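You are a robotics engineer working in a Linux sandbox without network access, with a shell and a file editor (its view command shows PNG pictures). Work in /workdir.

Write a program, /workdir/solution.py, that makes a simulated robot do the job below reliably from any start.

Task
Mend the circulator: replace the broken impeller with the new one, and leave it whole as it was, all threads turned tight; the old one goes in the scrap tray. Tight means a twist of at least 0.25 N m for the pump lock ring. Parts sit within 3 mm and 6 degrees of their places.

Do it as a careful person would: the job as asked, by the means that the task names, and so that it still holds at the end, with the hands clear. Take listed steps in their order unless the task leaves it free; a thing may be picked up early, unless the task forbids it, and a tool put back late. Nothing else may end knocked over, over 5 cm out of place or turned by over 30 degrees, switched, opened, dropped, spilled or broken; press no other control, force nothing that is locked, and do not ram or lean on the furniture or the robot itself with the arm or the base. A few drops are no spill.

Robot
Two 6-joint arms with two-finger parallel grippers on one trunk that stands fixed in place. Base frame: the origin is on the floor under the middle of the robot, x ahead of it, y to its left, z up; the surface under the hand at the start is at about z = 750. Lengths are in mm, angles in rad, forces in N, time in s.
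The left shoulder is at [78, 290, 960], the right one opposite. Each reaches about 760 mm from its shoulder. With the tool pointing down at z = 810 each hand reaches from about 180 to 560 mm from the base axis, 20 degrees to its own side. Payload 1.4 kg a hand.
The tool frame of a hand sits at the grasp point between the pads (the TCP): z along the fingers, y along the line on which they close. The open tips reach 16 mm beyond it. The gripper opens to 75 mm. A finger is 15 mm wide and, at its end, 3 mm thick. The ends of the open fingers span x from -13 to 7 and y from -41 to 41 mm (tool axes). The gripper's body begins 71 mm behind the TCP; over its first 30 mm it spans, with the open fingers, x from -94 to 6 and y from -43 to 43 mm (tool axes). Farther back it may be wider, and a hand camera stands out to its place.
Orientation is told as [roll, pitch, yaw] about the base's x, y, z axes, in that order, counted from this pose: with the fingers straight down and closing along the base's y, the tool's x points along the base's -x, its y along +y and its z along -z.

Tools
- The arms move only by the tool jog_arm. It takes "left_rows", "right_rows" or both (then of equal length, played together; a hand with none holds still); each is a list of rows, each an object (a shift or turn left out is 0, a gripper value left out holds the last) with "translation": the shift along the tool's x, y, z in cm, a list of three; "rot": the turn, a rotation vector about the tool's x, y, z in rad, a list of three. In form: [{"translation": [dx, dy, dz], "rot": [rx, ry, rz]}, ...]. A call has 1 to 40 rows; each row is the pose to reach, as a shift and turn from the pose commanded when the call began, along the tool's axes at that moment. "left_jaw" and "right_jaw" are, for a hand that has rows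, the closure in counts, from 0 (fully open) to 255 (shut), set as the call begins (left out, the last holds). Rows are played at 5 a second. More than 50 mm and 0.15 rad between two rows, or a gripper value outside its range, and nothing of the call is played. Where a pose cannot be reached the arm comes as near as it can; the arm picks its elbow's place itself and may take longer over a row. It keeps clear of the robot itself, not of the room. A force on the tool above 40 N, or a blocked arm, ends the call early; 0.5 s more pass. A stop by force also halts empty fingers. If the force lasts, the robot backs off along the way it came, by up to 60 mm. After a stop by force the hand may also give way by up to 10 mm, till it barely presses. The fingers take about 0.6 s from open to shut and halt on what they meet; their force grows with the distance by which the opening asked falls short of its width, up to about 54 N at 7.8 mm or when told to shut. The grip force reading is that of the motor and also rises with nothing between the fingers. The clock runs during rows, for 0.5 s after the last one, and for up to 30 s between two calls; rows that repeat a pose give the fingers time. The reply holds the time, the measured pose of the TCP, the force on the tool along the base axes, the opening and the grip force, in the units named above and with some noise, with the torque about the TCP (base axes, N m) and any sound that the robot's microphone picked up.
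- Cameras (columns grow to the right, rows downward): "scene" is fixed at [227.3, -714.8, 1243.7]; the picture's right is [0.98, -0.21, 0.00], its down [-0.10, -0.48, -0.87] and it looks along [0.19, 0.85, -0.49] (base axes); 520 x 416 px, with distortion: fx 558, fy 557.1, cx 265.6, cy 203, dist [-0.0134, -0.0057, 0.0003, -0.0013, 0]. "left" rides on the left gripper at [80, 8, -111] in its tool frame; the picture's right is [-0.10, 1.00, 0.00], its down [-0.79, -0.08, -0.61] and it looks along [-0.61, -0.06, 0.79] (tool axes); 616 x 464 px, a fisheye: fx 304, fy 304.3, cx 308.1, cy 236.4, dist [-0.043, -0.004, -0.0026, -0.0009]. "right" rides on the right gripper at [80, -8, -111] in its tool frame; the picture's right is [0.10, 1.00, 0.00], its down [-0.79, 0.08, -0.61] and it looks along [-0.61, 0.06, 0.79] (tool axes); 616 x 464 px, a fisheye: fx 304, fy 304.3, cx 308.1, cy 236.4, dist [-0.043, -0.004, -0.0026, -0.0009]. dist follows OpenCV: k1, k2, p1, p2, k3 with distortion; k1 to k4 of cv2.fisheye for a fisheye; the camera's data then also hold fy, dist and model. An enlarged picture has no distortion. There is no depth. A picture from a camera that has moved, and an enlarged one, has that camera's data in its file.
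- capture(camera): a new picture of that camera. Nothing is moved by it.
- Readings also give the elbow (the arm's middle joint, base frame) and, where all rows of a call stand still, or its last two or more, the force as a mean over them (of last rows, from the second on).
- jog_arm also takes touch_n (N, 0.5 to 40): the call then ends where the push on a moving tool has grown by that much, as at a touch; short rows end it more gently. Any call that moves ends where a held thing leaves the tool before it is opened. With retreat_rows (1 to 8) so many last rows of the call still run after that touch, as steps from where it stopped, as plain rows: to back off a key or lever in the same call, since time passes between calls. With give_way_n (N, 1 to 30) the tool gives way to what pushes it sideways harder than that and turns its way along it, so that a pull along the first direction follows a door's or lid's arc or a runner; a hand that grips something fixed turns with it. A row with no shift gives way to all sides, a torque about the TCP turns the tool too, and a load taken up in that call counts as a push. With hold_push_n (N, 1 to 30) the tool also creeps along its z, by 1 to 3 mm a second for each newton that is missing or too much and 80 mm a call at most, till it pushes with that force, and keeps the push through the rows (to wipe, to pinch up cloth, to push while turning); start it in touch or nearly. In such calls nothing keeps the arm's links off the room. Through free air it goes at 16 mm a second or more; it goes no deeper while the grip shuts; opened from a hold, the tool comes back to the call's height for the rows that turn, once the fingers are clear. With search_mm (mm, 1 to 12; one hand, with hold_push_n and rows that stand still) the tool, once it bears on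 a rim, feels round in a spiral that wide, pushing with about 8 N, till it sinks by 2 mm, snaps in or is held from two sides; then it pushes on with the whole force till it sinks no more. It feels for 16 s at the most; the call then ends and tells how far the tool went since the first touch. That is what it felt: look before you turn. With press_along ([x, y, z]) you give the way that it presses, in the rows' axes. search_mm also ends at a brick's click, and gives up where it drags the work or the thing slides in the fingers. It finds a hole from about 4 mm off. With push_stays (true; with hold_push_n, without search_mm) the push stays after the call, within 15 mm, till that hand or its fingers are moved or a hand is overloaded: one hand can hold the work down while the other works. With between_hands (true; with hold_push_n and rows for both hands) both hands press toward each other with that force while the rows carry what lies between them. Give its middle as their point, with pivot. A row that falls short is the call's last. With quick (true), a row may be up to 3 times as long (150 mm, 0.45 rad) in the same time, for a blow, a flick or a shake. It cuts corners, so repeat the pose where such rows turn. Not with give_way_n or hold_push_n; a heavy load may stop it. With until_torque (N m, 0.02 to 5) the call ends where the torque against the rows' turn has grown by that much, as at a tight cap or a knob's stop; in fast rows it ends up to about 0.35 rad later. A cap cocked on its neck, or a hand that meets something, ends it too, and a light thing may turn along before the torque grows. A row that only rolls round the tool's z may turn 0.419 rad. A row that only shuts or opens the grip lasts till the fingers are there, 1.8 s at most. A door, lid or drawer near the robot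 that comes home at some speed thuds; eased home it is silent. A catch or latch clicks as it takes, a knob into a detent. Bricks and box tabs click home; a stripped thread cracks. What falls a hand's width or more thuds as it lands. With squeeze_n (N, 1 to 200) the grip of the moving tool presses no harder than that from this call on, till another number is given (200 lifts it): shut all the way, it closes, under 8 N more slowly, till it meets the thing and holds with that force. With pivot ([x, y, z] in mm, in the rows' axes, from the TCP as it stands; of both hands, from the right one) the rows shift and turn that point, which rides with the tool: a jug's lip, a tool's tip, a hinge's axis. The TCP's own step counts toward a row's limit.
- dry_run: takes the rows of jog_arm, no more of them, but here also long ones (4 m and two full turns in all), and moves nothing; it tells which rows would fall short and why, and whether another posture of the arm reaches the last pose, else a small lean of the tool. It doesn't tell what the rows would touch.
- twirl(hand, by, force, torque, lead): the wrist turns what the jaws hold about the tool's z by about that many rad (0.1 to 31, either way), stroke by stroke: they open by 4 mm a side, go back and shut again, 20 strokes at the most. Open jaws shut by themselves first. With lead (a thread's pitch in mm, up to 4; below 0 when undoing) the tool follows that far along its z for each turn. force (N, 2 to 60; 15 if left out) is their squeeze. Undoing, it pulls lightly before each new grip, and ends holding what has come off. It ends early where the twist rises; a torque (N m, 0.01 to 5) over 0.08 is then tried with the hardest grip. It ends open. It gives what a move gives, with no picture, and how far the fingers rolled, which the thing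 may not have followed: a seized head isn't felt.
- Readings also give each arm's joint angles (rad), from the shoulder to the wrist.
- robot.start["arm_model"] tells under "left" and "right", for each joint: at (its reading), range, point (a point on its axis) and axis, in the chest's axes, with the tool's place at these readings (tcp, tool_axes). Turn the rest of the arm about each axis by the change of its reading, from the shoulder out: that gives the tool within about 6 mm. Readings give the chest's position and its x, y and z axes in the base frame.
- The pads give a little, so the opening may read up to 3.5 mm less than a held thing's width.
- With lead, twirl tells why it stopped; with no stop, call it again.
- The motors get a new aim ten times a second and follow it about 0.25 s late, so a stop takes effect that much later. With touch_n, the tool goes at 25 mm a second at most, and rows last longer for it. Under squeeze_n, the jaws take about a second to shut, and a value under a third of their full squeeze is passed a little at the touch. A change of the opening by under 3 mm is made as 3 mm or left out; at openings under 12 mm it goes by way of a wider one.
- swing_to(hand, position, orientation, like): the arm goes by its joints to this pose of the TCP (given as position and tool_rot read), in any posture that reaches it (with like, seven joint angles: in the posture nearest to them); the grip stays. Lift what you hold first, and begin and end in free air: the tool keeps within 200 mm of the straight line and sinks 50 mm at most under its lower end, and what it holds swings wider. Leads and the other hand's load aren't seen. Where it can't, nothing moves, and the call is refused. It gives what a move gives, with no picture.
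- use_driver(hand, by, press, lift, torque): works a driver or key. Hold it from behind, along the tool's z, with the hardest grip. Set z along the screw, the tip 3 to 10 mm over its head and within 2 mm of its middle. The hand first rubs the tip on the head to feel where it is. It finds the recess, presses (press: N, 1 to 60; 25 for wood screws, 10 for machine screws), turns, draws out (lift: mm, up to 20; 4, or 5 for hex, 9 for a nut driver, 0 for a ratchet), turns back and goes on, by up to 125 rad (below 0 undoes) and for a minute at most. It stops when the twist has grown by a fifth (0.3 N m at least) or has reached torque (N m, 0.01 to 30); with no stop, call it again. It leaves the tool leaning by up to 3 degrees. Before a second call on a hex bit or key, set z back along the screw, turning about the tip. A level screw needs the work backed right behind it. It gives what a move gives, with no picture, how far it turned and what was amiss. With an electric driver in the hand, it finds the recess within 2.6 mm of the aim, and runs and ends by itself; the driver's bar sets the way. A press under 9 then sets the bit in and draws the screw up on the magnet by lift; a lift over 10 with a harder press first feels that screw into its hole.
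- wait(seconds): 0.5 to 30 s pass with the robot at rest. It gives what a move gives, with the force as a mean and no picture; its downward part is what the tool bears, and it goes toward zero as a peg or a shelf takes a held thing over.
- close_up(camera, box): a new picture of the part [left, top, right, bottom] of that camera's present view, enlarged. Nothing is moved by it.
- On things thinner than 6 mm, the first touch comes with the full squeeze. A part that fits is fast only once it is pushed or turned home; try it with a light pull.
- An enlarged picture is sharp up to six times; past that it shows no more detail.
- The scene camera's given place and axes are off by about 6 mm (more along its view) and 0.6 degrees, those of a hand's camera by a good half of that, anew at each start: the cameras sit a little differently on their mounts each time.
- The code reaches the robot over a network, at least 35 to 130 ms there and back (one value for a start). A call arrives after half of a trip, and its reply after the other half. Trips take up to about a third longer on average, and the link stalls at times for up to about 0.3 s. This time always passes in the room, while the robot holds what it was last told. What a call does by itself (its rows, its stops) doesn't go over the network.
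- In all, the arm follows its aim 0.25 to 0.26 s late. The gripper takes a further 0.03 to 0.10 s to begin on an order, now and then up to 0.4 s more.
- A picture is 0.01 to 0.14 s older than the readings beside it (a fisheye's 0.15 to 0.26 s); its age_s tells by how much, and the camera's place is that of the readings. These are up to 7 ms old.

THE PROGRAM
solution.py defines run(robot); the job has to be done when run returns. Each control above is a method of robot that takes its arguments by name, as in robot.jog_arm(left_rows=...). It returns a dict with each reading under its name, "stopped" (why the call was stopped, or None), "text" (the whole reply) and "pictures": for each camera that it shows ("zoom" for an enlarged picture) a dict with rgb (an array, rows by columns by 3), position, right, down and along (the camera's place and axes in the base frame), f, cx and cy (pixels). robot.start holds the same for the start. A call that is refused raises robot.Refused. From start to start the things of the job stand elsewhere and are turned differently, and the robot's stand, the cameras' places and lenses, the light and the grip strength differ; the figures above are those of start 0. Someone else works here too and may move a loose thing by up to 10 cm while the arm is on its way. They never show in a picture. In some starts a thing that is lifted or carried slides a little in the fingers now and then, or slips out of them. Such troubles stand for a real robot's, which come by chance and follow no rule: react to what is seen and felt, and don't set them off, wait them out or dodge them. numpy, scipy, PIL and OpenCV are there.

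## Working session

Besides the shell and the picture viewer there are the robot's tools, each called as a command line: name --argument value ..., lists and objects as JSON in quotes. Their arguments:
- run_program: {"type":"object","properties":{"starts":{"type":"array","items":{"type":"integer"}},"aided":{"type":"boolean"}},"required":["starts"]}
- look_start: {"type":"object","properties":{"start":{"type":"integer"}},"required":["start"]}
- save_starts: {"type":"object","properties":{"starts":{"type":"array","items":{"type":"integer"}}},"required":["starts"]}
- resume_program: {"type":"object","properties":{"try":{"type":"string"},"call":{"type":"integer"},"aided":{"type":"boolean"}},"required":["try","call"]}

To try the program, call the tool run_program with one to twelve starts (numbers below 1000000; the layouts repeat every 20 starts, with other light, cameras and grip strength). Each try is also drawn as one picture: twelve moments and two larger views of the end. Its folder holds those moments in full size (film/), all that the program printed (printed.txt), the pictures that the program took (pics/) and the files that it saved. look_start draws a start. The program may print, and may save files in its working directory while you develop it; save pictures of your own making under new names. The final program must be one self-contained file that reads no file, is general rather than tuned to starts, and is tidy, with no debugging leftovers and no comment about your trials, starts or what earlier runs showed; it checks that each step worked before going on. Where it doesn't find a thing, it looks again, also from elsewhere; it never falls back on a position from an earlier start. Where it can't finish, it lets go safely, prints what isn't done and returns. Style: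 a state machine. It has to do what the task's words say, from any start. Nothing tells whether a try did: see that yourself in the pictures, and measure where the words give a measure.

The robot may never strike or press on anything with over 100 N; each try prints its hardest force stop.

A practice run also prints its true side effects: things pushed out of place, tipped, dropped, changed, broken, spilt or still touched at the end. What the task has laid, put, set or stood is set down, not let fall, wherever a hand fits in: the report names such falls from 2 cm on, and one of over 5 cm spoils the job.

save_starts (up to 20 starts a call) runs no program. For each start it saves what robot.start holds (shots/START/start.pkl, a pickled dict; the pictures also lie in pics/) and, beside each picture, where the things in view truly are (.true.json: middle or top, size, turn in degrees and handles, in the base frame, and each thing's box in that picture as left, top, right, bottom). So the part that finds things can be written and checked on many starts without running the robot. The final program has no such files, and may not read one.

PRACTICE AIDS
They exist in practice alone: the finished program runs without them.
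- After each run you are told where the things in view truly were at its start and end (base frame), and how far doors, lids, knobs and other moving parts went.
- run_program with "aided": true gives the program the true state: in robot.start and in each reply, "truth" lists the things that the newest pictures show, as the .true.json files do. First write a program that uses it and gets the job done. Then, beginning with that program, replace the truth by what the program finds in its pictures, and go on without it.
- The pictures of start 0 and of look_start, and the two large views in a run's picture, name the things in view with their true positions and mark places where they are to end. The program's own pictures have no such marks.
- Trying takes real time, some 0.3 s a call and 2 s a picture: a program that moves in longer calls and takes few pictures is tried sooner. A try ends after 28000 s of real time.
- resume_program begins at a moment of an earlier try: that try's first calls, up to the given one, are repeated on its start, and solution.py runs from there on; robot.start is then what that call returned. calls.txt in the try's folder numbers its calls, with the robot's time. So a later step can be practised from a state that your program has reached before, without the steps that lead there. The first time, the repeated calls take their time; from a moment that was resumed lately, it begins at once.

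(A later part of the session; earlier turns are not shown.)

run_program --starts '[4,0,5,15]' --aided true

```text
start 4: the program ran to its end; ended at 346 s after 210 calls; force stops 0; side effects: dp impeller is still touched; picture: runs/016_start4/film.png
truly, at the start (base frame, mm): circulator motor middle [373.0, 4.0, 792.0], turned -97.0 degrees; new impeller middle [374.0, 192.0, 772.0], turned -93.0 degrees; pump cover middle [373.0, 4.0, 841.0], turned -97.0 degrees; pump lock ring middle [373.0, 4.0, 828.0], turned -97.0 degrees; scrap top [420.0, -193.0, 754.0], turned -82.0 degrees; impeller board middle [374.0, 192.0, 755.0], turned -93.0 degrees; scrap tray middle [420.0, -193.0, 764.0], turned -82.0 degrees; circulator leaflet middle [632.0, 67.0, 883.0], turned -88.0 degrees
truly, at the end (base frame, mm): circulator motor middle [373.0, 3.0, 792.0], turned -97.0 degrees; new impeller middle [384.0, 2.0, 906.0], turned -94.0 degrees; pump cover middle [273.0, 121.0, 767.0], turned -69.0 degrees; pump lock ring middle [263.0, -118.0, 758.0], turned -19.0 degrees; broken impeller middle [423.0, -193.0, 768.0], turned -98.0 degrees; scrap top [420.0, -193.0, 754.0], turned -82.0 degrees; impeller board middle [374.0, 192.0, 755.0], turned -93.0 degrees; scrap tray middle [420.0, -193.0, 764.0], turned -82.0 degrees; circulator leaflet middle [632.0, 67.0, 883.0], turned -88.0 degrees
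truly, parts that move: pizza box left lid wing turns from 90 (shut) to 0 (open) degrees: 0 at the start, 0 to 0 on the way, 0 at the end; pizza box lid turns from 90 (shut) to 0 (open) degrees: 0 at the start, 0 to 0 on the way, 0 at the end
FIT: the new impeller is not where it was
FIT: the new impeller is not where it was
FIT: the new impeller is not where it was
FIT: the new impeller is not where it was
FIT: the new impeller is not where it was
FIT: the new impeller is not where it was
FIT: the new impeller is not where it was
FIT: the new impeller is not where it was
FIT: the new impeller is not where it was
FIT: the new impeller is not where it was
FIT: the new impeller is not where it was
FIT: the new impeller is not where it was
FIT: the new impeller is not where it was
FIT: the new impeller is not where it was
FIT: the new impeller is not where it was
RECOVER: row 1 steps farther than a row can; nothing moved
RECOVER: row 1 steps farther than a row can; nothing moved
Not finished, because RECOVER was tried too often: the new impeller is not fitted, the cover is not fitted, the lock ring is not fitted, the lock ring is not tight.
The hands are not clear: row 1 steps farther than a row can; nothing moved.

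start 0: the program ran to its end; ended at 375 s after 217 calls; force stops 0; side effects: dp worn is still touched; picture: runs/016_start0/film.png
truly, at the start (base frame, mm): circulator motor middle [446.0, -18.0, 792.0], turned -93.0 degrees; new impeller middle [429.0, 208.0, 772.0], turned 146.0 degrees; pump cover middle [446.0, -18.0, 841.0], turned -93.0 degrees; pump lock ring middle [446.0, -18.0, 828.0], turned -93.0 degrees; scrap top [438.0, -187.0, 754.0], turned -84.0 degrees; impeller board middle [414.0, 181.0, 755.0], turned -79.0 degrees; scrap tray middle [438.0, -187.0, 764.0], turned -84.0 degrees; circulator leaflet middle [638.0, 35.0, 883.0], turned -85.0 degrees
truly, at the end (base frame, mm): circulator motor middle [446.0, -18.0, 792.0], turned -93.0 degrees; new impeller middle [429.0, 208.0, 772.0], turned 146.0 degrees; pump cover middle [320.0, -93.0, 767.0], turned -138.0 degrees; pump lock ring middle [324.0, 49.0, 758.0], turned -47.0 degrees; broken impeller middle [433.0, -23.0, 851.0], turned -93.0 degrees; scrap top [438.0, -187.0, 754.0], turned -84.0 degrees; scrap tray middle [438.0, -187.0, 764.0], turned -84.0 degrees; circulator leaflet middle [638.0, 35.0, 883.0], turned -85.0 degrees; impeller board middle [414.0, 181.0, 755.0], turned -79.0 degrees; spray bottle trigger middle [853.0, 350.0, 975.0], turned to -0.0 degrees (shut 0.0, open 20.0); spray bottle middle [890.0, 350.0, 885.0], turned 0.0 degrees
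truly, parts that move: spray bottle trigger turns from 0 (shut) to 20 (open) degrees: -0 at the start, -0 to -0 on the way, -0 at the end
UNSCREW: the left hand was stopped: stopped in row 18 (left hand): the arm was blocked; the commanded pose is now the measured one
UNSCREW: the left hand was stopped: stopped in row 3 (left hand): the arm was blocked; the commanded pose is now the measured one
UNSCREW: the left hand was stopped: stopped in row 4 (left hand): the arm was blocked (hand on something outside); the commanded pose is now the measured one
UNSCREW: the left hand was stopped: stopped in row 4 (left hand): the arm was blocked; the commanded pose is now the measured one
SCRAP: the scrap tray is not where it was
TAKE: the new impeller is not where it was
TAKE: the left hand was stopped: stopped in row 3 (left hand): the arm was blocked (forearm on something outside); the commanded pose is now the measured one
FIT: the new impeller is not where it was
FIT: the new impeller is not where it was
FIT: the new impeller is not where it was
FIT: row 1 steps farther than a row can; nothing moved
RECOVER: row 1 steps farther than a row can; nothing moved
RECOVER: row 1 steps farther than a row can; nothing moved
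RECOVER: row 1 steps farther than a row can; nothing moved
RECOVER: row 1 steps farther than a row can; nothing moved
RECOVER: row 1 steps farther than a row can; nothing moved
RECOVER: row 1 steps farther than a row can; nothing moved
Not finished, because RECOVER was tried too often: the new impeller is not fitted, the cover is not fitted, the lock ring is not fitted, the lock ring is not tight.
The hands are not clear: row 1 steps farther than a row can; nothing moved.

start 5: the program ran to its end; ended at 360 s after 236 calls; force stops 0; side effects: dp impeller is still touched; picture: runs/016_start5/film.png
truly, at the start (base frame, mm): circulator motor middle [486.0, 34.0, 792.0], turned -87.0 degrees; new impeller middle [428.0, 236.0, 772.0], turned -77.0 degrees; pump cover middle [486.0, 34.0, 841.0], turned -87.0 degrees; pump lock ring middle [486.0, 34.0, 828.0], turned -87.0 degrees; scrap top [384.0, -154.0, 754.0], turned -89.0 degrees; impeller board middle [428.0, 236.0, 755.0], turned -77.0 degrees; scrap tray middle [384.0, -154.0, 764.0], turned -89.0 degrees; circulator leaflet middle [679.0, 73.0, 883.0], turned -93.0 degrees
truly, at the end (base frame, mm): circulator motor middle [486.0, 34.0, 792.0], turned -87.0 degrees; new impeller middle [486.0, 30.0, 897.0], turned -89.0 degrees; pump cover middle [323.0, -9.0, 767.0], turned -81.0 degrees; pump lock ring middle [355.0, 78.0, 758.0], turned 86.0 degrees; broken impeller middle [390.0, -154.0, 768.0], turned -111.0 degrees; scrap top [384.0, -154.0, 754.0], turned -89.0 degrees; circulator leaflet middle [679.0, 73.0, 883.0], turned -93.0 degrees; scrap tray middle [384.0, -154.0, 764.0], turned -89.0 degrees; impeller board middle [428.0, 236.0, 755.0], turned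 -77.0 degrees; carrot top middle [868.0, -103.0, 762.0], turned -60.0 degrees; lemon peel middle [890.0, -65.0, 763.0], turned -180.0 degrees
truly, parts that move: pizza box left lid wing turns from 90 (shut) to 0 (open) degrees: 0 at the start, 0 to 0 on the way, 0 at the end
UNSCREW: the lock ring has moved
FIT: the new impeller is not where it was
FIT: the new impeller is not where it was
FIT: the new impeller is not where it was
RECOVER: row 1 steps farther than a row can; nothing moved
RECOVER: row 1 steps farther than a row can; nothing moved
RECOVER: row 1 steps farther than a row can; nothing moved
RECOVER: row 1 steps farther than a row can; nothing moved
RECOVER: row 1 steps farther than a row can; nothing moved
RECOVER: row 1 steps farther than a row can; nothing moved
RECOVER: row 1 steps farther than a row can; nothing moved
RECOVER: row 1 steps farther than a row can; nothing moved
RECOVER: row 1 steps farther than a row can; nothing moved
RECOVER: row 1 steps farther than a row can; nothing moved
RECOVER: row 1 steps farther than a row can; nothing moved
RECOVER: row 1 steps farther than a row can; nothing moved
RECOVER: row 1 steps farther than a row can; nothing moved
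Not finished, because RECOVER was tried too often: the new impeller is not fitted, the cover is not fitted, the lock ring is not fitted, the lock ring is not tight.
The hands are not clear: row 1 steps farther than a row can; nothing moved.

start 15: the program ran to its end; ended at 326 s after 215 calls; force stops 0; side effects: dp impeller is still touched; picture: runs/016_start15/film.png
truly, at the start (base frame, mm): circulator motor middle [333.0, -15.0, 792.0], turned -93.0 degrees; new impeller middle [453.0, 146.0, 772.0], turned -35.0 degrees; pump cover middle [333.0, -15.0, 841.0], turned -93.0 degrees; pump lock ring middle [333.0, -15.0, 828.0], turned -93.0 degrees; scrap top [369.0, -198.0, 754.0], turned -92.0 degrees; scrap tray middle [369.0, -198.0, 764.0], turned -92.0 degrees; impeller board middle [430.0, 166.0, 755.0], turned -84.0 degrees; circulator leaflet middle [675.0, 13.0, 883.0], turned -95.0 degrees
truly, at the end (base frame, mm): circulator motor middle [331.0, -17.0, 792.0], turned -90.0 degrees; new impeller middle [332.0, -10.0, 896.0], turned -34.0 degrees; pump cover middle [335.0, 255.0, 767.0], turned -74.0 degrees; pump lock ring middle [322.0, 131.0, 758.0], turned -51.0 degrees; broken impeller middle [372.0, -201.0, 768.0], turned -91.0 degrees; scrap top [369.0, -198.0, 754.0], turned -92.0 degrees; scrap tray middle [369.0, -198.0, 764.0], turned -92.0 degrees; impeller board middle [430.0, 166.0, 755.0], turned -84.0 degrees; circulator leaflet middle [675.0, 13.0, 883.0], turned -95.0 degrees
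TAKE: the new impeller is not where it was
FIT: the new impeller is not where it was
FIT: the new impeller is not where it was
FIT: the new impeller is not where it was
FIT: the new impeller is not where it was
FIT: the new impeller is not where it was
FIT: the new impeller is not where it was
FIT: the new impeller is not where it was
FIT: the new impeller is not where it was
FIT: the new impeller is not where it was
FIT: the new impeller is not where it was
FIT: the new impeller is not where it was
FIT: the new impeller is not where it was
FIT: the new impeller is not where it was
RECOVER: row 1 steps farther than a row can; nothing moved
RECOVER: row 1 steps farther than a row can; nothing moved
RECOVER: row 1 steps farther than a row can; nothing moved
Not finished, because RECOVER was tried too often: the new impeller is not fitted, the cover is not fitted, the lock ring is not fitted, the lock ring is not tight.
The hands are not clear: row 1 steps farther than a row can; nothing moved.
```

```bash
cd /workdir; wc -l dev/p?_*.py; grep -n "^==\|TROUBLE\|plan" runs/016_start0/log.txt | head -60; sed -n 1,50p runs/016_start0/log.txt | cut -c1-330
```

```text
   45 dev/p0_dev.py
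   82 dev/p1_geometry.py
  137 dev/p2_solids.py
  142 dev/p3_view.py
  100 dev/p4_models.py
  139 dev/p5_hand.py
  177 dev/p6_bench.py
   72 dev/p7_planner.py
  378 dev/p8_job.py
 1272 total
1:== SURVEY None call 0 t0
13:== CHOOSE None call 6 t19
14:== UNSCREW lock ring call 6 t19
16:   TROUBLE the left hand was stopped: stopped in row 18 (left hand): the arm was blocked; the commanded pose is now the measured one
17:== RECOVER lock ring call 7 t29
19:== CHOOSE lock ring call 8 t30
20:== UNSCREW lock ring call 8 t30
22:   TROUBLE the left hand was stopped: stopped in row 3 (left hand): the arm was blocked; the commanded pose is now the measured one
23:== RECOVER lock ring call 9 t32
25:== CHOOSE lock ring call 10 t33
26:== UNSCREW lock ring call 10 t33
28:   TROUBLE the left hand was stopped: stopped in row 4 (left hand): the arm was blocked (hand on something outside); the commanded pose is now the measured one
29:== RECOVER lock ring call 11 t34
31:== CHOOSE lock ring call 12 t36
32:== UNSCREW lock ring call 12 t36
34:   TROUBLE the left hand was stopped: stopped in row 4 (left hand): the arm was blocked; the commanded pose is now the measured one
35:== RECOVER lock ring call 13 t37
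37:== CHOOSE lock ring call 14 t38
38:== UNSCREW lock ring call 14 t38
40:   plan right 0.3 0.0
150:== CHOOSE lock ring call 88 t177
151:== PARK lock ring call 88 t177
162:== CHOOSE lock ring call 98 t198
163:== TAKE cover call 98 t198
164:   plan right 0.3 0.0
190:== CHOOSE cover call 114 t218
191:== PARK cover call 114 t218
201:== CHOOSE cover call 122 t232
202:== TAKE old impeller call 122 t232
203:   plan right 0.3 0.0
229:== CHOOSE old impeller call 138 t251
230:== SCRAP old impeller call 138 t251
239:   TROUBLE the scrap tray is not where it was
240:== RECOVER old impeller call 141 t254
242:== CHOOSE old impeller call 142 t262
243:== SCRAP old impeller call 142 t262
261:== CHOOSE old impeller call 153 t282
262:== TAKE new impeller call 153 t282
263:   plan right 0.2 0.0
272:   TROUBLE the new impeller is not where it was
273:== RECOVER new impeller call 156 t285
275:== CHOOSE new impeller call 157 t288
276:== TAKE new impeller call 157 t288
296:   TROUBLE the left hand was stopped: stopped in row 3 (left hand): the arm was blocked (forearm on something outside); the commanded pose is now the measured one
297:== RECOVER new impeller call 169 t315
299:== CHOOSE new impeller call 170 t316
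300:== TAKE new impeller call 170 t316
325:   plan right 0.3 0.0
346:== CHOOSE new impeller call 195 t358
347:== FIT new impeller call 195 t358
356:   TROUBLE the new impeller is not where it was
357:== RECOVER new impeller call 198 t361
359:== CHOOSE new impeller call 199 t363
360:== FIT new impeller call 199 t363
369:   TROUBLE the new impeller is not where it was
370:== RECOVER new impeller call 202 t364
372:== CHOOSE new impeller call 203 t367
373:== FIT new impeller call 203 t367
382:   TROUBLE the new impeller is not where it was
383:== RECOVER new impeller call 206 t368
== SURVEY None call 0 t0
      #1 t3 l 10  at [250.6 329.9 980.1] miss [ 0.6 -0.1  0.1] [0.2 0.1 0. ] F [1.0, 0.6, 1.2] T [0.03, 0.01, -0.03] gap 75.0 lee 0.28
      #2 t4 r 5  at [ 300.9 -140.2 1000.7] miss [ 0.9 -0.2  0.7] [ 0.1  0.3 -0. ] F [0.0, 0.1, 0.3] T [0.0, 0.0, -0.02] gap 75.0 lee 0.41
   calibrate right 0.89 [ 1.37 -0.26  0.31]
   fit 1 (001) pump 0.9 341
   pump placed [456.74 -24.39 750.  ] [  0.    -0.   -94.35]
   fit 2 (001) scrap tray 0.76 198
   fit 3 (001) new impeller 0.65 86
      #4 t16 r 10  at [ 249.  -329.9  980.2] miss [-1.   0.1  0.2] [-0.3 -0.8 -0.2] F [0.5, 0.0, 0.0] T [0.0, -0.02, -0.05] gap 75.0 lee 0.27
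      #5 t19 l 10  at [ 298.7  140.2 1000. ] miss [-1.3  0.2  0. ] [-0.5  0.3 -0.2] F [-0.5, 0.9, -0.1] T [0.0, 0.05, -0.02] gap 75.0 lee 0.42
   calibrate left 0.94 [ 0.22 -5.88 -0.28]
   fit 4 (004) pump 0.8 252
== CHOOSE None call 6 t19
== UNSCREW lock ring call 6 t19
      #7 t29 l 29  at [ 131.9   59.1 1046.8] miss [-118.1 -270.9   66.8] [ 7.7 -4.8 15.9] F [0.5, 0.0, 0.4] T [-0.01, -0.03, -0.02] gap 75.0 lee 0.28 the left forearm leant on something, up to 13 N stops so far: 1 stopped in row 18 (left hand): the arm was blocked; the commanded pose is now the measured one
   TROUBLE the left hand was stopped: stopped in row 18 (left hand): the arm was blocked; the commanded pose is now the measured one
== RECOVER lock ring call 7 t29
      #8 t30 l 2  at [ 132.    59.1 1046.8] miss [0.1 0.  0. ] [0. 0. 0.] F [0.4, 0.4, -0.5] T [0.01, -0.04, 0.0] gap 75.0 lee 0.28 stops so far: 1
== CHOOSE lock ring call 8 t30
== UNSCREW lock ring call 8 t30
      #9 t32 l 15  at [ 132.7   54.2 1048.8] miss [-117.3 -275.8   68.8] [ 6.  -3.7 14.3] F [0.7, 0.3, -0.9] T [0.01, 0.03, 0.02] gap 75.0 lee 0.22 the left forearm leant on something, up to 21 N stops so far: 2 stopped in row 3 (left hand): the arm was blocked; the commanded pose is now the measured one
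   TROUBLE the left hand was stopped: stopped in row 3 (left hand): the arm was blocked; the commanded pose is now the measured one
== RECOVER lock ring call 9 t32
      #10 t33 l 2  at [ 132.7   54.  1048.7] miss [-0.  -0.2 -0.1] [-0.   0.1 -0. ] F [0.1, -0.5, -0.1] T [-0.02, 0.02, -0.02] gap 75.0 lee 0.22 stops so far: 2
== CHOOSE lock ring call 10 t33
== UNSCREW lock ring call 10 t33
      #11 t34 l 15  at [ 138.7   42.2 1053.5] miss [-111.3 -287.8   73.5] [ 1.7 -2.5 13.6] F [0.7, -0.4, 1.0] T [-0.01, -0.01, 0.03] gap 75.0 lee 0.08 left hand out of reach, approached as far as the arm can: row 4 (row 4: joint 4 at its end (1 is at the shoulder); short by 7.0 mm and 0.0 rad) the left forearm leant on something
   TROUBLE the left hand was stopped: stopped in row 4 (left hand): the arm was blocked (hand on something outside); the commanded pose is now the measured one
== RECOVER lock ring call 11 t34
      #12 t36 l 2  at [ 139.1   42.7 1053.3] miss [ 0.4  0.4 -0.2] [ 0.1 -0.  -0. ] F [-0.4, -0.7, -0.1] T [-0.04, 0.0, 0.02] gap 75.0 lee 0.08 stops so far: 3
== CHOOSE lock ring call 12 t36
== UNSCREW lock ring call 12 t36
      #13 t37 l 15  at [ 140.9   34.4 1055.7] miss [-109.1 -295.6   75.7] [-0.9 -1.5 13.3] F [-3.0, -1.9, -0.9] T [-0.01, 0.01, -0.04] gap 75.0 lee -0.00 left hand out of reach, approached as far as the arm can: row 3 (row 3: joint 4 at its end (1 is at the shoulder); short by 13.0 mm and 0.017 rad) the left forearm leant on som
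   TROUBLE the left hand was stopped: stopped in row 4 (left hand): the arm was blocked; the commanded pose is now the measured one
== RECOVER lock ring call 13 t37
      #14 t38 l 2  at [ 141.5   35.4 1056.3] miss [0.6 1.  0.6] [ 0.2 -0.2 -0.1] F [1.2, 0.3, 0.4] T [-0.03, 0.02, 0.03] gap 75.0 lee 0.00 stops so far: 4
== CHOOSE lock ring call 14 t38
== UNSCREW lock ring call 14 t38
      #15 t40 l 15  at [ 144.6   36.7 1056.5] miss [-105.4 -293.3   76.5] [-0.6 -1.6 13. ] F [-3.8, -4.4, -0.9] T [0.26, -0.1, 0.27] gap 75.0 lee -0.01 left hand out of reach, approached as far as the arm can: row 2 (row 2: joint 4 at its end (1 is at the shoulder); short by 16.0 mm and 0.017 rad) the left forearm leant on somet
   plan right 0.3 0.0
      #16 t44 r 17  at [453.3 -24.4 909.9] miss [ 0.4 -0.   1.9] [ 0.2 -0.1  0.1] F [-2.1, -0.5, 0.4] T [0.04, 0.03, -0.04] gap 75.0 lee 0.30 the left forearm leant on something, up to 5 N stops so far: 4
   fit 5 (005) pump 0.92 379
   fit 6 (005) lock ring 0.95 147
   look lock ring from pump [-0.14 -0.13 70.08] tilt [-0.21 -0.23] in tool [27.21  5.02 83.93] error [ 5.46 -6.12 -0.49] [-0.59 -0.83  0.05]
      truth [('motor', [446.0, -18.0, 792.0], -93.0, 0), ('new', [429.0, 208.0, 772.0], 146.0, 0), ('cover', [446.0, -18.0, 841.0], -93.0, 0), ('ring', [446.0, -18.0, 828.0], -93.0, 0), ('tray', [438.0, -187.0, 764.0], -84.0, 0), ('broken', [446.0, -18.0, 828.0], -93.0, 0)]
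      #18 t46 r 8  at [453.7 -23.2 905.8] miss [ 0.2 -1.1 -2.2] [0.  0.1 0.1] F [0.0, 0.3, 0.4] T [0.03, 0.0, 0.0] gap 75.0 lee 0.19 the left forearm leant on something, up to 5 N stops so far: 4
      #19 t48 r 3  at [453.9 -21.6 880.3] miss [0.4 0.5 1.5] [ 0.1 -0.1  0.1] F [0.6, 0.0, 0.0] T [0.0, -0.02, 0.04] gap 75.0 lee 0.27 stops so far: 4
      #20 t49 r 2  at [451.6 -22.6 873.3] miss [-1.9 -0.5 -1.5] [-0.3  0.3 -0.4] F [0.6, -0.1, -0.3] T [0.03, -0.01, -0.03] gap 75.0 lee 0.28 the left forearm leant on something, up to 5 N stops so far: 4
   fit 7 (007) pump 0.71 311
   fit 8 (007) lock ring 0.93 150
```

View /workdir/runs/016_start0/film.png

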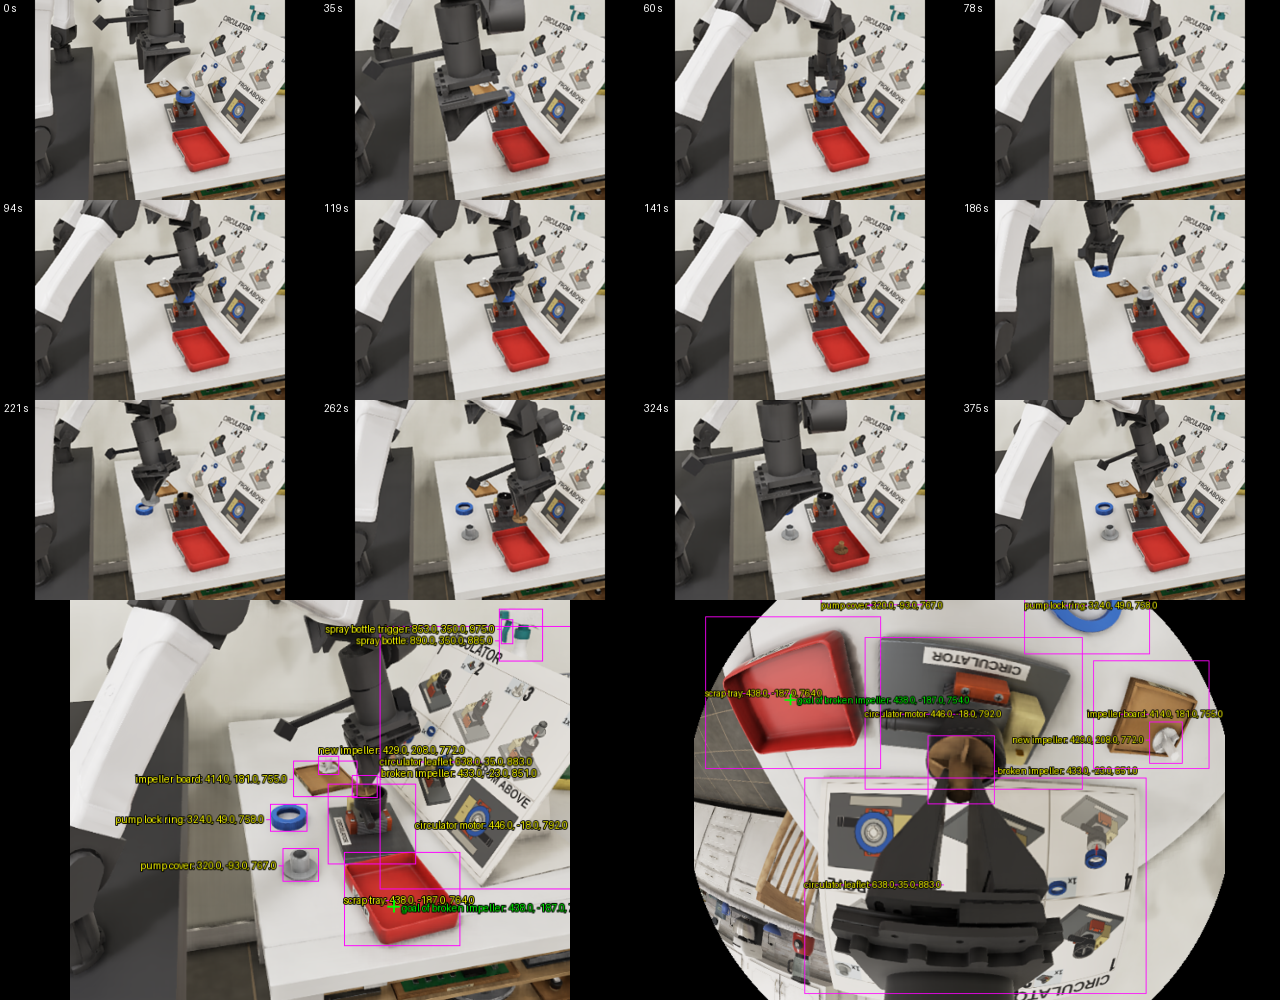

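```bash
cd /workdir; sed -n 150,360p runs/016_start0/log.txt | grep -v truth | cut -c1-250 | sed 's/stops so far.*//'
```

```text
== CHOOSE lock ring call 88 t177
== PARK lock ring call 88 t177
      #89 t182 r 12  at [296.8  -3.3 909.5] miss [0.7 0.7 1.5] [ 0.3 -0.1  0.2] F [0.1, 0.1, 0.1] T [-0.01, -0.01, 0.03] gap 58.0 lee 0.60 the left forearm leant on something, up to 4 N 
      #91 t186 r 10  at [328.8  39.9 911. ] miss [-1.1 -0.8  3. ] [-0.  -0.5 -0.3] F [-0.4, 0.3, 0.0] T [0.02, -0.08, -0.03] gap 58.0 lee 0.51 the left forearm leant on something, up to 4 N 
      #93 t189 r 10  at [329.3  41.4 792.8] miss [-0.6  0.7  2.1] [ 0.2 -0.1  0. ] F [0.9, 0.4, 0.4] T [0.0, -0.01, 0.0] gap 58.0 lee 0.63 
      #94 t192 r 12 {'touch_n': 4} at [329.9  40.5 773.2] miss [ 0.6 -0.9 12.5] [-0.1  0.1 -0. ] F [-0.4, -0.8, 0.8] T [0.01, 0.0, -0.01] gap 58.0 lee 0.64 
      #95 t193 r 6 {'touch_n': 4} at [330.6  40.8 773. ] miss [ 0.7  0.3 12.3] [ 0.1  0.1 -0.1] F [-1.2, -0.8, 0.1] T [-0.02, -0.01, -0.03] gap 58.0 lee 0.64 
      #96 t194 r 3 {'squeeze_n': 200, 'right_jaw': 0} at [329.5  40.4 772.1] miss [-1.1 -0.4 -0.9] [-0.1 -0.1  0.1] F [0.8, 1.2, 0.1] T [-0.01, 0.04, 0.02] gap 75.0 lee 0.64 
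      #97 t198 r 13  at [330.3  39.3 906.5] miss [ 0.8 -1.1 -1.5] [-0.2  0.3  0.2] F [1.8, 1.7, 0.4] T [0.02, 0.0, 0.02] gap 75.0 lee 0.50 
   fit 29 (029) lock ring 0.92 188
   look lock ring from pump [-124.77   69.      0.8 ] tilt [ 0.46 -0.58] in tool [ 40.15   0.84 150.56] error [ 7.66 -5.16 -1.12] [-0.62 -0.46 -0.09]
== CHOOSE lock ring call 98 t198
== TAKE cover call 98 t198
   plan right 0.3 0.0
      #99 t200 r 3 {'squeeze_n': 200, 'right_jaw': 85} at [330.1  39.6 908.6] miss [-0.2  0.3  2.1] [-0.  0. -0.] F [-0.7, 0.1, -0.9] T [0.03, -0.01, -0.01] gap 50.0 lee 0.50 
      #100 t202 r 10  at [452.  -23.3 907.9] miss [-0.9  1.1 -0.1] [ 0.1 -0.3  0.3] F [-1.3, -0.1, -0.1] T [0.04, 0.0, 0.01] gap 50.0 lee 0.33 
   fit 30 (030) pump 0.9 417
   fit 31 (030) cover 0.98 123
   look cover from pump [-0.26  0.05 73.93] tilt [-0.02  0.01] in tool [19.97 -2.48 82.41] error [ 4.57 -3.34 -0.63] [-0.77 -0.87  0.18]
      #102 t204 r 3  at [452.3 -24.3 907.8] miss [-0.3  0.  -0.2] [ 0.2 -0.1 -0.2] F [-0.7, -1.0, -0.4] T [-0.01, 0.0, 0.01] gap 50.0 lee 0.32 
      #103 t205 r 2  at [453.8 -24.  895.8] miss [1.2 0.3 2.7] [-0.   0.1 -0.1] F [0.1, 0.1, -0.1] T [-0.02, 0.03, -0.04] gap 50.0 lee 0.33 
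      #104 t206 r 2  at [452.6 -25.  887.7] miss [ 0.  -0.7 -1.4] [-0.2  0.2 -0. ] F [0.1, 0.1, -1.0] T [0.0, 0.01, -0.02] gap 50.0 lee 0.35 
   fit 32 (032) pump 0.87 401
   fit 33 (032) cover 0.99 124
   look cover from pump [-0.35 -0.1  73.95] tilt [-0.   -0.03] in tool [15.24  1.31 62.1 ] error [ 4.63 -4.45 -0.59] [-0.64 -0.92  0.18]
      #106 t207 r 2  at [452.4 -24.6 874.4] miss [-0.1 -0.  -0.8] [-0. -0. -0.] F [0.5, 0.3, 0.1] T [0.03, -0.01, 0.03] gap 50.0 lee 0.37 
      #107 t208 r 2  at [452.7 -24.3 873.4] miss [0.2 0.3 2.2] [ 0.1 -0.1  0. ] F [-0.9, 0.0, -0.1] T [-0.04, 0.0, 0.0] gap 50.0 lee 0.37 
   fit 34 (034) pump 0.83 383
   fit 35 (034) cover 0.98 123
   look cover from pump [-0.32 -0.13 74.11] tilt [-0.08 -0.13] in tool [11.93  0.76 47.93] error [ 5.73 -5.76 -0.56] [-0.59 -0.86  0.1 ]
      #109 t210 r 2  at [452.4 -24.6 865.7] miss [-0.1 -0.   1.4] [ 0.2 -0.1  0.1] F [0.1, -0.6, 0.4] T [-0.03, -0.01, 0.01] gap 50.0 lee 0.39 
      #110 t211 r 2  at [452.6 -25.6 858. ] miss [ 0.1 -1.  -1.3] [-0.1  0.1  0. ] F [0.7, 0.9, 1.3] T [-0.01, -0.02, 0.04] gap 50.0 lee 0.40 
      #111 t212 r 2  at [452.3 -25.  856.6] miss [-0.2 -0.4  0.8] [-0.1  0.1  0. ] F [-1.3, -0.3, 0.0] T [0.0, 0.0, 0.0] gap 50.0 lee 0.40 
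      #112 t214 r 3 {'squeeze_n': 35, 'right_jaw': 255} at [452.7 -24.7 855.3] miss [ 0.4  0.3 -1.3] [-0.1  0.2 -0. ] F [-1.7, -0.9, 0.7] T [-0.02, 0.06, -0.04] gap 26.0 lee 0.39 
      #113 t217 r 10 {'touch_n': 12} at [451.4 -25.5 872.6] miss [-1.3 -0.8 -6.7] [-0.3  0.4 -0. ] F [0.0, 1.0, -0.1] T [-0.02, 0.02, 0.03] gap 26.0 lee 0.36 
      #114 t218 r 3  at [451.3 -25.1 892.5] miss [-0.1  0.4  0.5] [-0.   0.1  0.1] F [0.5, 0.5, -1.1] T [0.0, 0.03, 0.01] gap 26.0 lee 0.33 
== CHOOSE cover call 114 t218
== PARK cover call 114 t218
      #115 t221 r 9  at [332.  -94.9 893.7] miss [2.7 2.3 1.7] [ 0.2 -0.7 -0.1] F [0.2, 0.1, -0.3] T [0.02, 0.02, 0.01] gap 26.0 lee 0.53 
      #117 t224 r 8  at [327.8 -96.4 804. ] miss [-1.5  0.8  2.8] [ 0.5 -0.4  0.2] F [0.0, -0.4, -0.5] T [0.01, 0.02, -0.02] gap 26.0 lee 0.57 
      #118 t226 r 12 {'touch_n': 4} at [327.2 -97.4 781.1] miss [-0.6 -1.   9.9] [-0.1  0.1  0.1] F [0.8, -0.1, 0.2] T [-0.04, 0.05, 0.01] gap 26.0 lee 0.57 
      #119 t227 r 5 {'touch_n': 4} at [326.7 -98.3 780.7] miss [-0.5 -0.9  9.6] [-0.2  0.2  0. ] F [0.1, -0.5, -0.5] T [0.01, 0.03, 0.02] gap 26.0 lee 0.57 
      #120 t229 r 3 {'squeeze_n': 200, 'right_jaw': 85} at [326.5 -98.1 780.5] miss [-0.2  0.2 -0.2] [ 0.  -0.  -0.2] F [0.5, -0.3, 0.4] T [0.02, -0.01, -0.01] gap 50.0 lee 0.57 
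      #121 t232 r 11  at [326.1 -99.1 889.4] miss [-0.4 -1.  -2.6] [-0.3  0.3 -0.1] F [0.2, 0.8, -0.5] T [-0.02, 0.01, 0.01] gap 50.0 lee 0.54 
   fit 36 (036) cover 0.89 121
   look cover from pump [-125.28  -77.09   -0.55] tilt [-0.53  0.25] in tool [ 36.04   2.65 135.37] error [ 5.73 -5.76 -0.56] [-0.59 -0.86  0.1 ]
== CHOOSE cover call 122 t232
== TAKE old impeller call 122 t232
   plan right 0.3 0.0
      #123 t234 r 3 {'squeeze_n': 200, 'right_jaw': 167} at [326.3 -99.4 889.4] miss [ 0.2 -0.3 -0. ] [ 0.2  0.2 -0.1] F [-0.6, 0.2, -0.1] T [0.02, 0.0, -0.03] gap 26.0 lee 0.54 
      #124 t236 r 9  at [452.9 -24.2 897.5] miss [0.1 0.2 5.5] [ 0.  -0.6  0.2] F [-1.1, -0.4, -0.2] T [0.0, -0.01, 0.01] gap 26.0 lee 0.34 
   fit 37 (037) pump 0.89 425
   fit 38 (037) old impeller 0.94 89
   look old impeller from pump [-0.3   0.06 65.3 ] tilt [ 0.35 -0.23] in tool [20.67 -1.56 79.46] error [ 4.44 -3.38 -0.85] [-0.81 -0.92  0.16]
      #126 t238 r 3  at [453.4 -23.8 892.6] miss [0.7 0.7 0.6] [-0.1 -0.1  0. ] F [0.1, 0.1, -0.3] T [-0.01, 0.03, -0.02] gap 26.0 lee 0.33 
      #127 t239 r 2  at [452.6 -24.  883.7] miss [-0.1  0.5  0.1] [ 0.1  0.1 -0. ] F [0.2, 0.3, 0.5] T [0.0, 0.02, -0.03] gap 26.0 lee 0.35 
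      #128 t240 r 2  at [453.2 -24.4 878. ] miss [ 0.5  0.1 -1.6] [ 0.1  0.  -0. ] F [-0.4, 0.4, 0.6] T [0.0, -0.02, 0.0] gap 26.0 lee 0.36 
   fit 39 (039) pump 0.86 406
   fit 40 (039) old impeller 0.91 85
   look old impeller from pump [-0.6   0.01 65.67] tilt [ 0.52 -0.26] in tool [15.97  0.4  60.45] error [ 5.32 -4.64 -0.69] [-0.69 -0.89  0.16]
      #130 t241 r 2  at [453.  -24.2 867.6] miss [0.5 0.3 1.6] [ 0.3 -0.2  0. ] F [-0.7, 0.9, -0.9] T [-0.01, 0.02, -0.02] gap 26.0 lee 0.38 
      #131 t242 r 2  at [452.2 -24.8 861.1] miss [-0.3 -0.3 -0.9] [-0.3  0.2  0.1] F [-0.8, -0.8, 0.0] T [0.0, -0.01, 0.04] gap 26.0 lee 0.38 
   fit 41 (041) pump 0.87 407
   fit 42 (041) old impeller 0.94 87
   look old impeller from pump [-0.51 -0.04 65.54] tilt [ 0.37 -0.32] in tool [ 9.7   1.38 44.6 ] error [ 6.   -5.85 -0.69] [-0.63 -0.89  0.02]
      #133 t244 r 2  at [452.7 -24.3 854.1] miss [ 0.2  0.3 -0.8] [-0.1  0.1 -0. ] F [3.1, 1.5, 0.3] T [-0.04, 0.04, 0.0] gap 26.0 lee 0.39 
      #134 t245 r 2  at [452.8 -25.  849.6] miss [ 0.3 -0.4 -0.3] [-0.1  0.1 -0. ] F [1.0, 0.5, -0.7] T [0.0, 0.0, -0.01] gap 26.0 lee 0.40 
      #135 t246 r 2  at [452.4 -24.5 846.1] miss [-0.1  0.1 -0.3] [ 0.1 -0.1 -0.1] F [1.3, 2.1, 0.1] T [-0.03, 0.03, -0.01] gap 26.0 lee 0.41 
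      #136 t247 r 3 {'squeeze_n': 35, 'right_jaw': 255} at [452.  -24.6 845.4] miss [-0.4 -0.1 -0.7] [-0.1  0.1 -0.1] F [-1.2, 0.1, 0.7] T [0.02, 0.04, -0.01] gap 13.0 lee 0.41 
      #137 t250 r 10 {'touch_n': 12} at [451.6 -25.1 865.3] miss [-0.4 -0.5 -4.1] [-0.3  0.3  0. ] F [0.2, 0.1, -0.6] T [0.01, -0.01, -0.03] gap 13.0 lee 0.38 
      #138 t251 r 3  at [450.6 -25.6 883.6] miss [-1.  -0.5 -0.4] [ 0.   0.1 -0. ] F [0.0, -0.2, -0.4] T [-0.04, -0.03, 0.0] gap 13.0 lee 0.35 
== CHOOSE old impeller call 138 t251
== SCRAP old impeller call 138 t251
      #139 t254 r 9  at [ 441.2 -191.8  883.7] miss [ 1.1  1.1 -0.3] [-0.1  0.  -0.1] F [0.5, 1.0, 0.6] T [-0.02, 0.0, -0.01] gap 13.0 lee 0.65 
   fit 43 (043) scrap tray 0.57 132
   fit 44 (043) scrap tray 0.61 143
   fit 45 (045) scrap tray 0.59 137
   fit 46 (045) scrap tray 0.59 139
   fit 47 (045) scrap tray 0.41 93
   look scrap tray from pump [ -12.84 -168.56    2.6 ] tilt [1.2  0.72] in tool [ 36.08  -0.81 126.07] error [ 6.   -5.85 -0.69] [-0.63 -0.89  0.02]
   TROUBLE the scrap tray is not where it was
== RECOVER old impeller call 141 t254
      #142 t262 r 2  at [ 441.  -192.3  884.3] miss [-0.2 -0.5  0.3] [-0.   0.   0.1] F [-0.4, 0.1, -0.2] T [0.01, 0.02, 0.03] gap 13.0 lee 0.65 
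== CHOOSE old impeller call 142 t262
== SCRAP old impeller call 142 t262
      #143 t264 r 10  at [ 299.  -142.6 1001.7] miss [-1.  -2.6  1.7] [ 0.3 -0.1  0.2] F [0.0, -0.7, 0.3] T [0.01, -0.01, 0.01] gap 13.0 lee 0.40 
   fit 48 (048) pump 0.83 340
   fit 49 (048) scrap tray 0.74 161
      #145 t271 r 10  at [ 438.5 -192.3  886.1] miss [-0.9  0.9  2.1] [-0.1 -0.1 -0.3] F [-1.8, -0.1, -0.5] T [0.03, 0.0, 0.01] gap 13.0 lee 0.65 
   fit 50 (050) scrap tray 0.55 129
   fit 51 (050) scrap tray 0.55 130
   fit 52 (052) scrap tray 0.62 147
   look scrap tray from pump [ -12.28 -165.      1.72] tilt [2.13 0.51] in tool [ 34.29   3.05 130.06] error [-0.3   0.18  1.7 ] [-0.72 -1.01  0.07]
      #148 t274 r 7  at [ 443.8 -188.7  807.5] miss [3.1 0.7 1.5] [ 0.2 -0.3  0.1] F [0.0, -0.1, 0.2] T [-0.04, 0.04, -0.02] gap 13.0 lee 0.72 
      #149 t277 r 12 {'touch_n': 4} at [ 444.1 -187.7  785.4] miss [0.3 1.  9.4] [-0.1  0.   0.1] F [2.1, 0.4, 1.4] T [0.0, 0.06, -0.01] gap 13.0 lee 0.73 
      #150 t278 r 5 {'touch_n': 4} at [ 443.1 -188.9  785.1] miss [-1.  -1.2  9.7] [-0.1  0.2 -0. ] F [1.0, -0.9, 1.1] T [-0.02, 0.03, -0.01] gap 13.0 lee 0.73 
      #151 t280 r 3 {'squeeze_n': 200, 'right_jaw': 167} at [ 442.8 -188.4  785.1] miss [-0.3  0.5  0. ] [ 0. -0.  0.] F [-0.5, -1.0, -0.8] T [-0.04, -0.02, 0.0] gap 26.0 lee 0.73 
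      #152 t282 r 10  at [ 440.6 -189.2  880.8] miss [-2.2 -0.8 -3.2] [ 0.   0.2 -0. ] F [0.0, -0.4, -0.2] T [-0.01, -0.01, -0.03] gap 26.0 lee 0.65 
   fit 53 (053) old impeller 0.77 101
   look old impeller from pump [  -7.75 -164.13    5.41] tilt [-0.12  0.17] in tool [ 28.9    0.77 122.28] error [-0.3   0.18  1.7 ] [-0.72 -1.01  0.07]
== CHOOSE old impeller call 153 t282
== TAKE new impeller call 153 t282
   plan right 0.2 0.0
      #154 t285 r 12  at [ 569.2 -141.7  889.9] miss [-92.3 -33.6   5.9] [ 0.5 -1.1  0.3] F [-0.2, -0.2, 0.2] T [0.0, -0.03, -0.01] gap 26.0 lee -0.06 right hand out of reach, approached as far as the arm can: row 7 (row 7: the arm can't take that po
   fit 54 (054) new impeller 0.15 17
   fit 55 (054) new impeller 0.16 21
   fit 56 (056) new impeller 0.09 10
   fit 57 (056) new impeller 0.26 34
   fit 58 (056) new impeller 0.38 50
   look new impeller from pump [210.18 -83.95   8.33] tilt [-4.63  0.49] in tool [-54.52  32.87 154.62] error [-0.3   0.18  1.7 ] [-0.72 -1.01  0.07]
   TROUBLE the new impeller is not where it was
== RECOVER new impeller call 156 t285
      #157 t288 r 2  at [ 568.8 -141.7  889.5] miss [-0.4 -0.  -0.4] [-0.1  0.1 -0. ] F [1.2, 0.7, 0.0] T [0.01, 0.01, 0.0] gap 26.0 lee -0.06 
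== CHOOSE new impeller call 157 t288
== TAKE new impeller call 157 t288
      #158 t292 r 14  at [ 302.6 -137.5  999.3] miss [ 2.6  2.5 -0.7] [0.1 0.1 0.2] F [0.0, 0.3, -0.2] T [0.01, 0.01, 0.01] gap 26.0 lee 0.42 
   fit 59 (059) pump 0.88 383
   fit 60 (059) new impeller 0.61 81
      #160 t295 r 7  at [ 257.2 -240.8  960.9] miss [-2.8 -0.8  0.9] [-0.5 -0.  -0.4] F [-0.3, 0.9, 0.4] T [0.0, 0.0, -0.02] gap 26.0 lee 0.46 
   fit 61 (061) pump 0.84 356
   fit 62 (061) new impeller 0.6 79
      #162 t299 r 11  at [329.2 -51.5 961.8] miss [-0.8 -1.5  1.8] [ 0.4 -0.1 -0.3] F [-0.8, -0.8, 0.4] T [0.02, -0.05, 0.0] gap 26.0 lee 0.52 
   fit 63 (063) pump 0.88 393
   fit 64 (063) new impeller 0.58 76
      #164 t302 r 8  at [ 211.6 -120.6  958.8] miss [ 1.6 -0.6 -1.2] [0.2 0.  0.5] F [0.6, 0.0, 0.2] T [0.0, 0.0, 0.04] gap 26.0 lee 0.37 
   fit 65 (065) pump 1.0 153
   fit 66 (065) new impeller 0.31 40
      #166 t306 r 11  at [ 247.  -329.6  979.3] miss [-3.   0.4 -0.7] [-0.2  0.3 -0.1] F [-0.1, -0.3, -0.3] T [0.0, -0.04, 0.05] gap 26.0 lee 0.24 
      #167 t307 l 10  at [ 154.1   37.4 1054.7] miss [-145.9 -102.6   54.7] [-2.1 11.4 12.4] F [0.9, 0.0, 0.5] T [0.01, 0.08, 0.03] gap 75.0 lee -0.01 left hand out of reach, approached as far as the arm can: row 2 (row 2: joint 4 at its end (1 is at
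   fit 67 (067) pump 0.07 30
   fit 68 (067) pump 0.06 26
   fit 69 (067) pump 0.49 264
   fit 70 (067) new impeller 0.33 44
      #169 t315 l 12  at [ 158.2   37.4 1053.7] miss [-101.8 -202.6   93.7] [-2.9  7.9 -4.8] F [0.7, 0.8, 0.0] T [0.01, -0.01, 0.03] gap 75.0 lee -0.01 left hand out of reach, approached as far as the arm can: row 3 (row 3: joint 4 at its end (1 is a
   TROUBLE the left hand was stopped: stopped in row 3 (left hand): the arm was blocked (forearm on something outside); the commanded pose is now the measured one
== RECOVER new impeller call 169 t315
      #170 t316 l 2  at [ 158.3   37.4 1053. ] miss [ 0.1  0.  -0.7] [0. 0. 0.] F [1.1, -0.2, 0.4] T [-0.01, 0.0, 0.03] gap 75.0 lee -0.01 
== CHOOSE new impeller call 170 t316
== TAKE new impeller call 170 t316
      #171 t317 l 10  at [ 159.3   37.9 1051.5] miss [-140.7 -102.1   51.5] [-2.  10.8 12.2] F [-2.5, -1.4, -0.1] T [0.0, 0.0, 0.04] gap 75.0 lee 0.00 left hand out of reach, approached as far as the arm can: row 2 (row 2: joint 4 at its end (1 is at
   fit 71 (071) pump 0.1 41
   fit 72 (071) pump 0.06 22
   fit 73 (071) pump 0.77 41
   pump placed [ 642.22 -187.72  750.  ] [-0.  -0.  73.6]
   fit 74 (071) new impeller 0.31 41
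      #173 t324 l 12  at [ 162.3   46.8 1031.6] miss [ -97.7 -193.2   71.6] [-0.2  7.7 -4.6] F [-2.1, -1.3, 0.5] T [0.11, 0.03, 0.12] gap 75.0 lee -0.01 left hand out of reach, approached as far as the arm can: row 2 (row 2: joint 4 at its end (1 is 
   fit 75 (075) pump 0.78 45
   fit 76 (075) new impeller 0.29 38
      #175 t326 l 10  at [ 173.1   42.3 1030.5] miss [-156.9   -7.7   70.5] [ 1.6  7.  29.6] F [-3.5, -4.6, -0.5] T [0.36, -0.2, 0.38] gap 75.0 lee -0.01 left hand out of reach, approached as far as the arm can: row 2 (row 2: joint 4 at its end (1 is
   fit 77 (077) pump 0.69 59
   pump placed [ 635.39 -164.06  750.  ] [-0.   -0.   72.62]
   fit 78 (077) new impeller 0.27 35
      #177 t328 l 7  at [ 177.5   53.8 1045.2] miss [-32.5 -66.2  85.2] [ 5.2 -4.5 12.1] F [-4.3, -10.9, 2.6] T [1.24, 0.17, 0.69] gap 75.0 lee -0.01 left hand out of reach, approached as far as the arm can: row 2 (row 2: joint 4 at its end (1 is at 
   fit 79 (079) pump 0.67 68
   pump placed [623.24 -88.77 750.  ] [-0.   -0.   72.47]
   fit 80 (079) new impeller 0.3 39
      #179 t331 l 14  at [ 176.6   82.1 1083. ] miss [ -73.4 -247.9  103. ] [14.7 -4.7 11.7] F [0.5, -8.7, 3.9] T [1.28, 0.3, 0.62] gap 75.0 lee -0.00 left hand out of reach, approached as far as the arm can: row 2 (row 2: joint 4 at its end (1 is at
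      #180 t333 r 10  at [ 298.7 -139.9 1000.3] miss [-1.3  0.1  0.3] [-0.1  0.1  0.3] F [0.1, -0.4, -1.2] T [-0.03, 0.02, -0.03] gap 26.0 lee 0.38 the left forearm leant on something, up to 5 N 
   fit 81 (081) pump 0.19 52
   fit 82 (081) pump 0.25 69
   fit 83 (081) pump 0.85 373
   pump placed [455.2  -26.19 750.  ] [  0.02  -0.01 -94.15]
   fit 84 (081) new impeller 0.81 48
   plan right 0.3 0.0
      #182 t344 r 11  at [ 449.1 -197.4  883.6] miss [-1.1 -0.8 -0.4] [-0.1 -0.2 -0.5] F [-1.6, -0.6, 0.3] T [0.0, 0.0, -0.02] gap 26.0 lee 0.60 the left forearm leant on something, up to 5 N 
   fit 85 (085) new impeller 0.86 50
   look new impeller from pump [  -5.15 -165.48    1.55] tilt [0.5  0.93] in tool [ 34.7   10.39 127.26] error [-1.33 -1.36  2.21] [-0.76 -0.96  0.17]
      #184 t345 r 3  at [ 448.2 -193.   882.7] miss [ 1.8 -1.8 -1.3] [0.2 0.3 0. ] F [0.5, -0.2, 0.4] T [-0.04, 0.0, 0.01] gap 26.0 lee 0.61 
      #185 t347 r 6  at [ 446.6 -190.5  822. ] miss [0.2 0.7 2.2] [ 0.2 -0.4  0.2] F [0.1, -0.4, 0.3] T [0.01, 0.0, 0.05] gap 26.0 lee 0.69 
      #186 t348 r 2  at [ 445.4 -191.2  816.1] miss [-1.  -0.   0.3] [-0.1  0.   0.2] F [-0.1, 0.3, 0.6] T [-0.01, 0.01, -0.03] gap 26.0 lee 0.69 
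   fit 86 (086) new impeller 0.76 42
   look new impeller from pump [  -6.64 -163.69    3.85] tilt [1.81 0.94] in tool [14.9   2.42 60.56] error [-1.33 -1.36  2.21] [-0.76 -0.96  0.17]
      #188 t349 r 2  at [ 445.3 -189.3  802.5] miss [-0.3  0.1 -1.7] [-0.   0.1 -0.2] F [-0.6, -0.6, 0.3] T [0.0, 0.02, 0.0] gap 26.0 lee 0.68 
      #189 t350 r 2  at [ 445.7 -189.5  799.6] miss [ 0.1 -0.1 -0.6] [ 0.1  0.1 -0.3] F [-0.7, -0.4, 0.1] T [0.01, 0.03, 0.0] gap 26.0 lee 0.68 
   fit 87 (087) new impeller 0.72 38
   look new impeller from pump [  -6.6  -164.16    3.25] tilt [2.46 1.93] in tool [ 9.5  -0.13 45.54] error [-1.33 -1.36  2.21] [-0.76 -0.96  0.17]
      #191 t352 r 2  at [ 445.  -190.3  792.3] miss [-1.  -1.  -0.3] [ 0.2 -0.   0.1] F [-0.2, -1.1, -0.5] T [-0.02, 0.0, 0.03] gap 26.0 lee 0.68 
      #192 t353 r 2  at [ 447.6 -189.   787.6] miss [1.7 0.3 0. ] [-0.2 -0.  -0.1] F [-0.1, 0.6, 0.8] T [0.04, 0.02, 0.01] gap 26.0 lee 0.67 the left forearm leant on something, up to 4 N 
      #193 t354 r 2  at [ 446.9 -188.9  784.7] miss [1.  0.4 0.5] [-0.1 -0.2  0. ] F [-0.1, 0.1, 0.7] T [-0.03, 0.01, 0.0] gap 26.0 lee 0.68 
      #194 t356 r 3 {'squeeze_n': 35, 'right_jaw': 255} at [ 445.3 -189.1  782.5] miss [-1.6 -0.2 -2.1] [0.1 0.2 0. ] F [0.7, 0.1, 1.0] T [0.01, 0.01, -0.04] gap 13.0 lee 0.68 the left forearm leant on something, up to 4 N 
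      #195 t358 r 10  at [ 443.8 -189.4  880.8] miss [-1.5 -0.3 -3.2] [-0.1  0.3  0. ] F [2.2, 0.9, 0.4] T [-0.02, -0.01, 0.02] gap 13.0 lee 0.60 the left forearm leant on something, up to 4 N 
== CHOOSE new impeller call 195 t358
== FIT new impeller call 195 t358
      #196 t361 r 9  at [452.1 -26.5 886.7] miss [ 0.8 -0.3  2.7] [ 0.2 -0.1  0.1] F [-1.4, 0.2, -0.3] T [0.03, 0.0, 0.03] gap 13.0 lee 0.35 the left forearm leant on something, up to 5 N 
   fit 88 (088) pump 0.88 417
   fit 89 (088) new impeller 0.34 29
   fit 90 (088) new impeller 0.38 33
   fit 91 (091) new impeller 0.36 31
   fit 92 (091) new impeller 0.21 26
   look new impeller from pump [  0.88  -0.23 106.41] tilt [-0.06 -0.15] in tool [ 9.5   5.38 27.21] error [ 3.36 -7.    1.11] [-0.65 -1.09  0.26]
   TROUBLE the new impeller is not where it was
== RECOVER new impeller call 198 t361
      #199 t363 r 2  at [456.9 -31.9 885.1] miss [0.  0.1 0. ] [-0. -0. -0.] F [-0.3, -0.2, 0.0] T [-0.03, 0.0, 0.01] gap 13.0 lee 0.35 
== CHOOSE new impeller call 199 t363
== FIT new impeller call 199 t363
```

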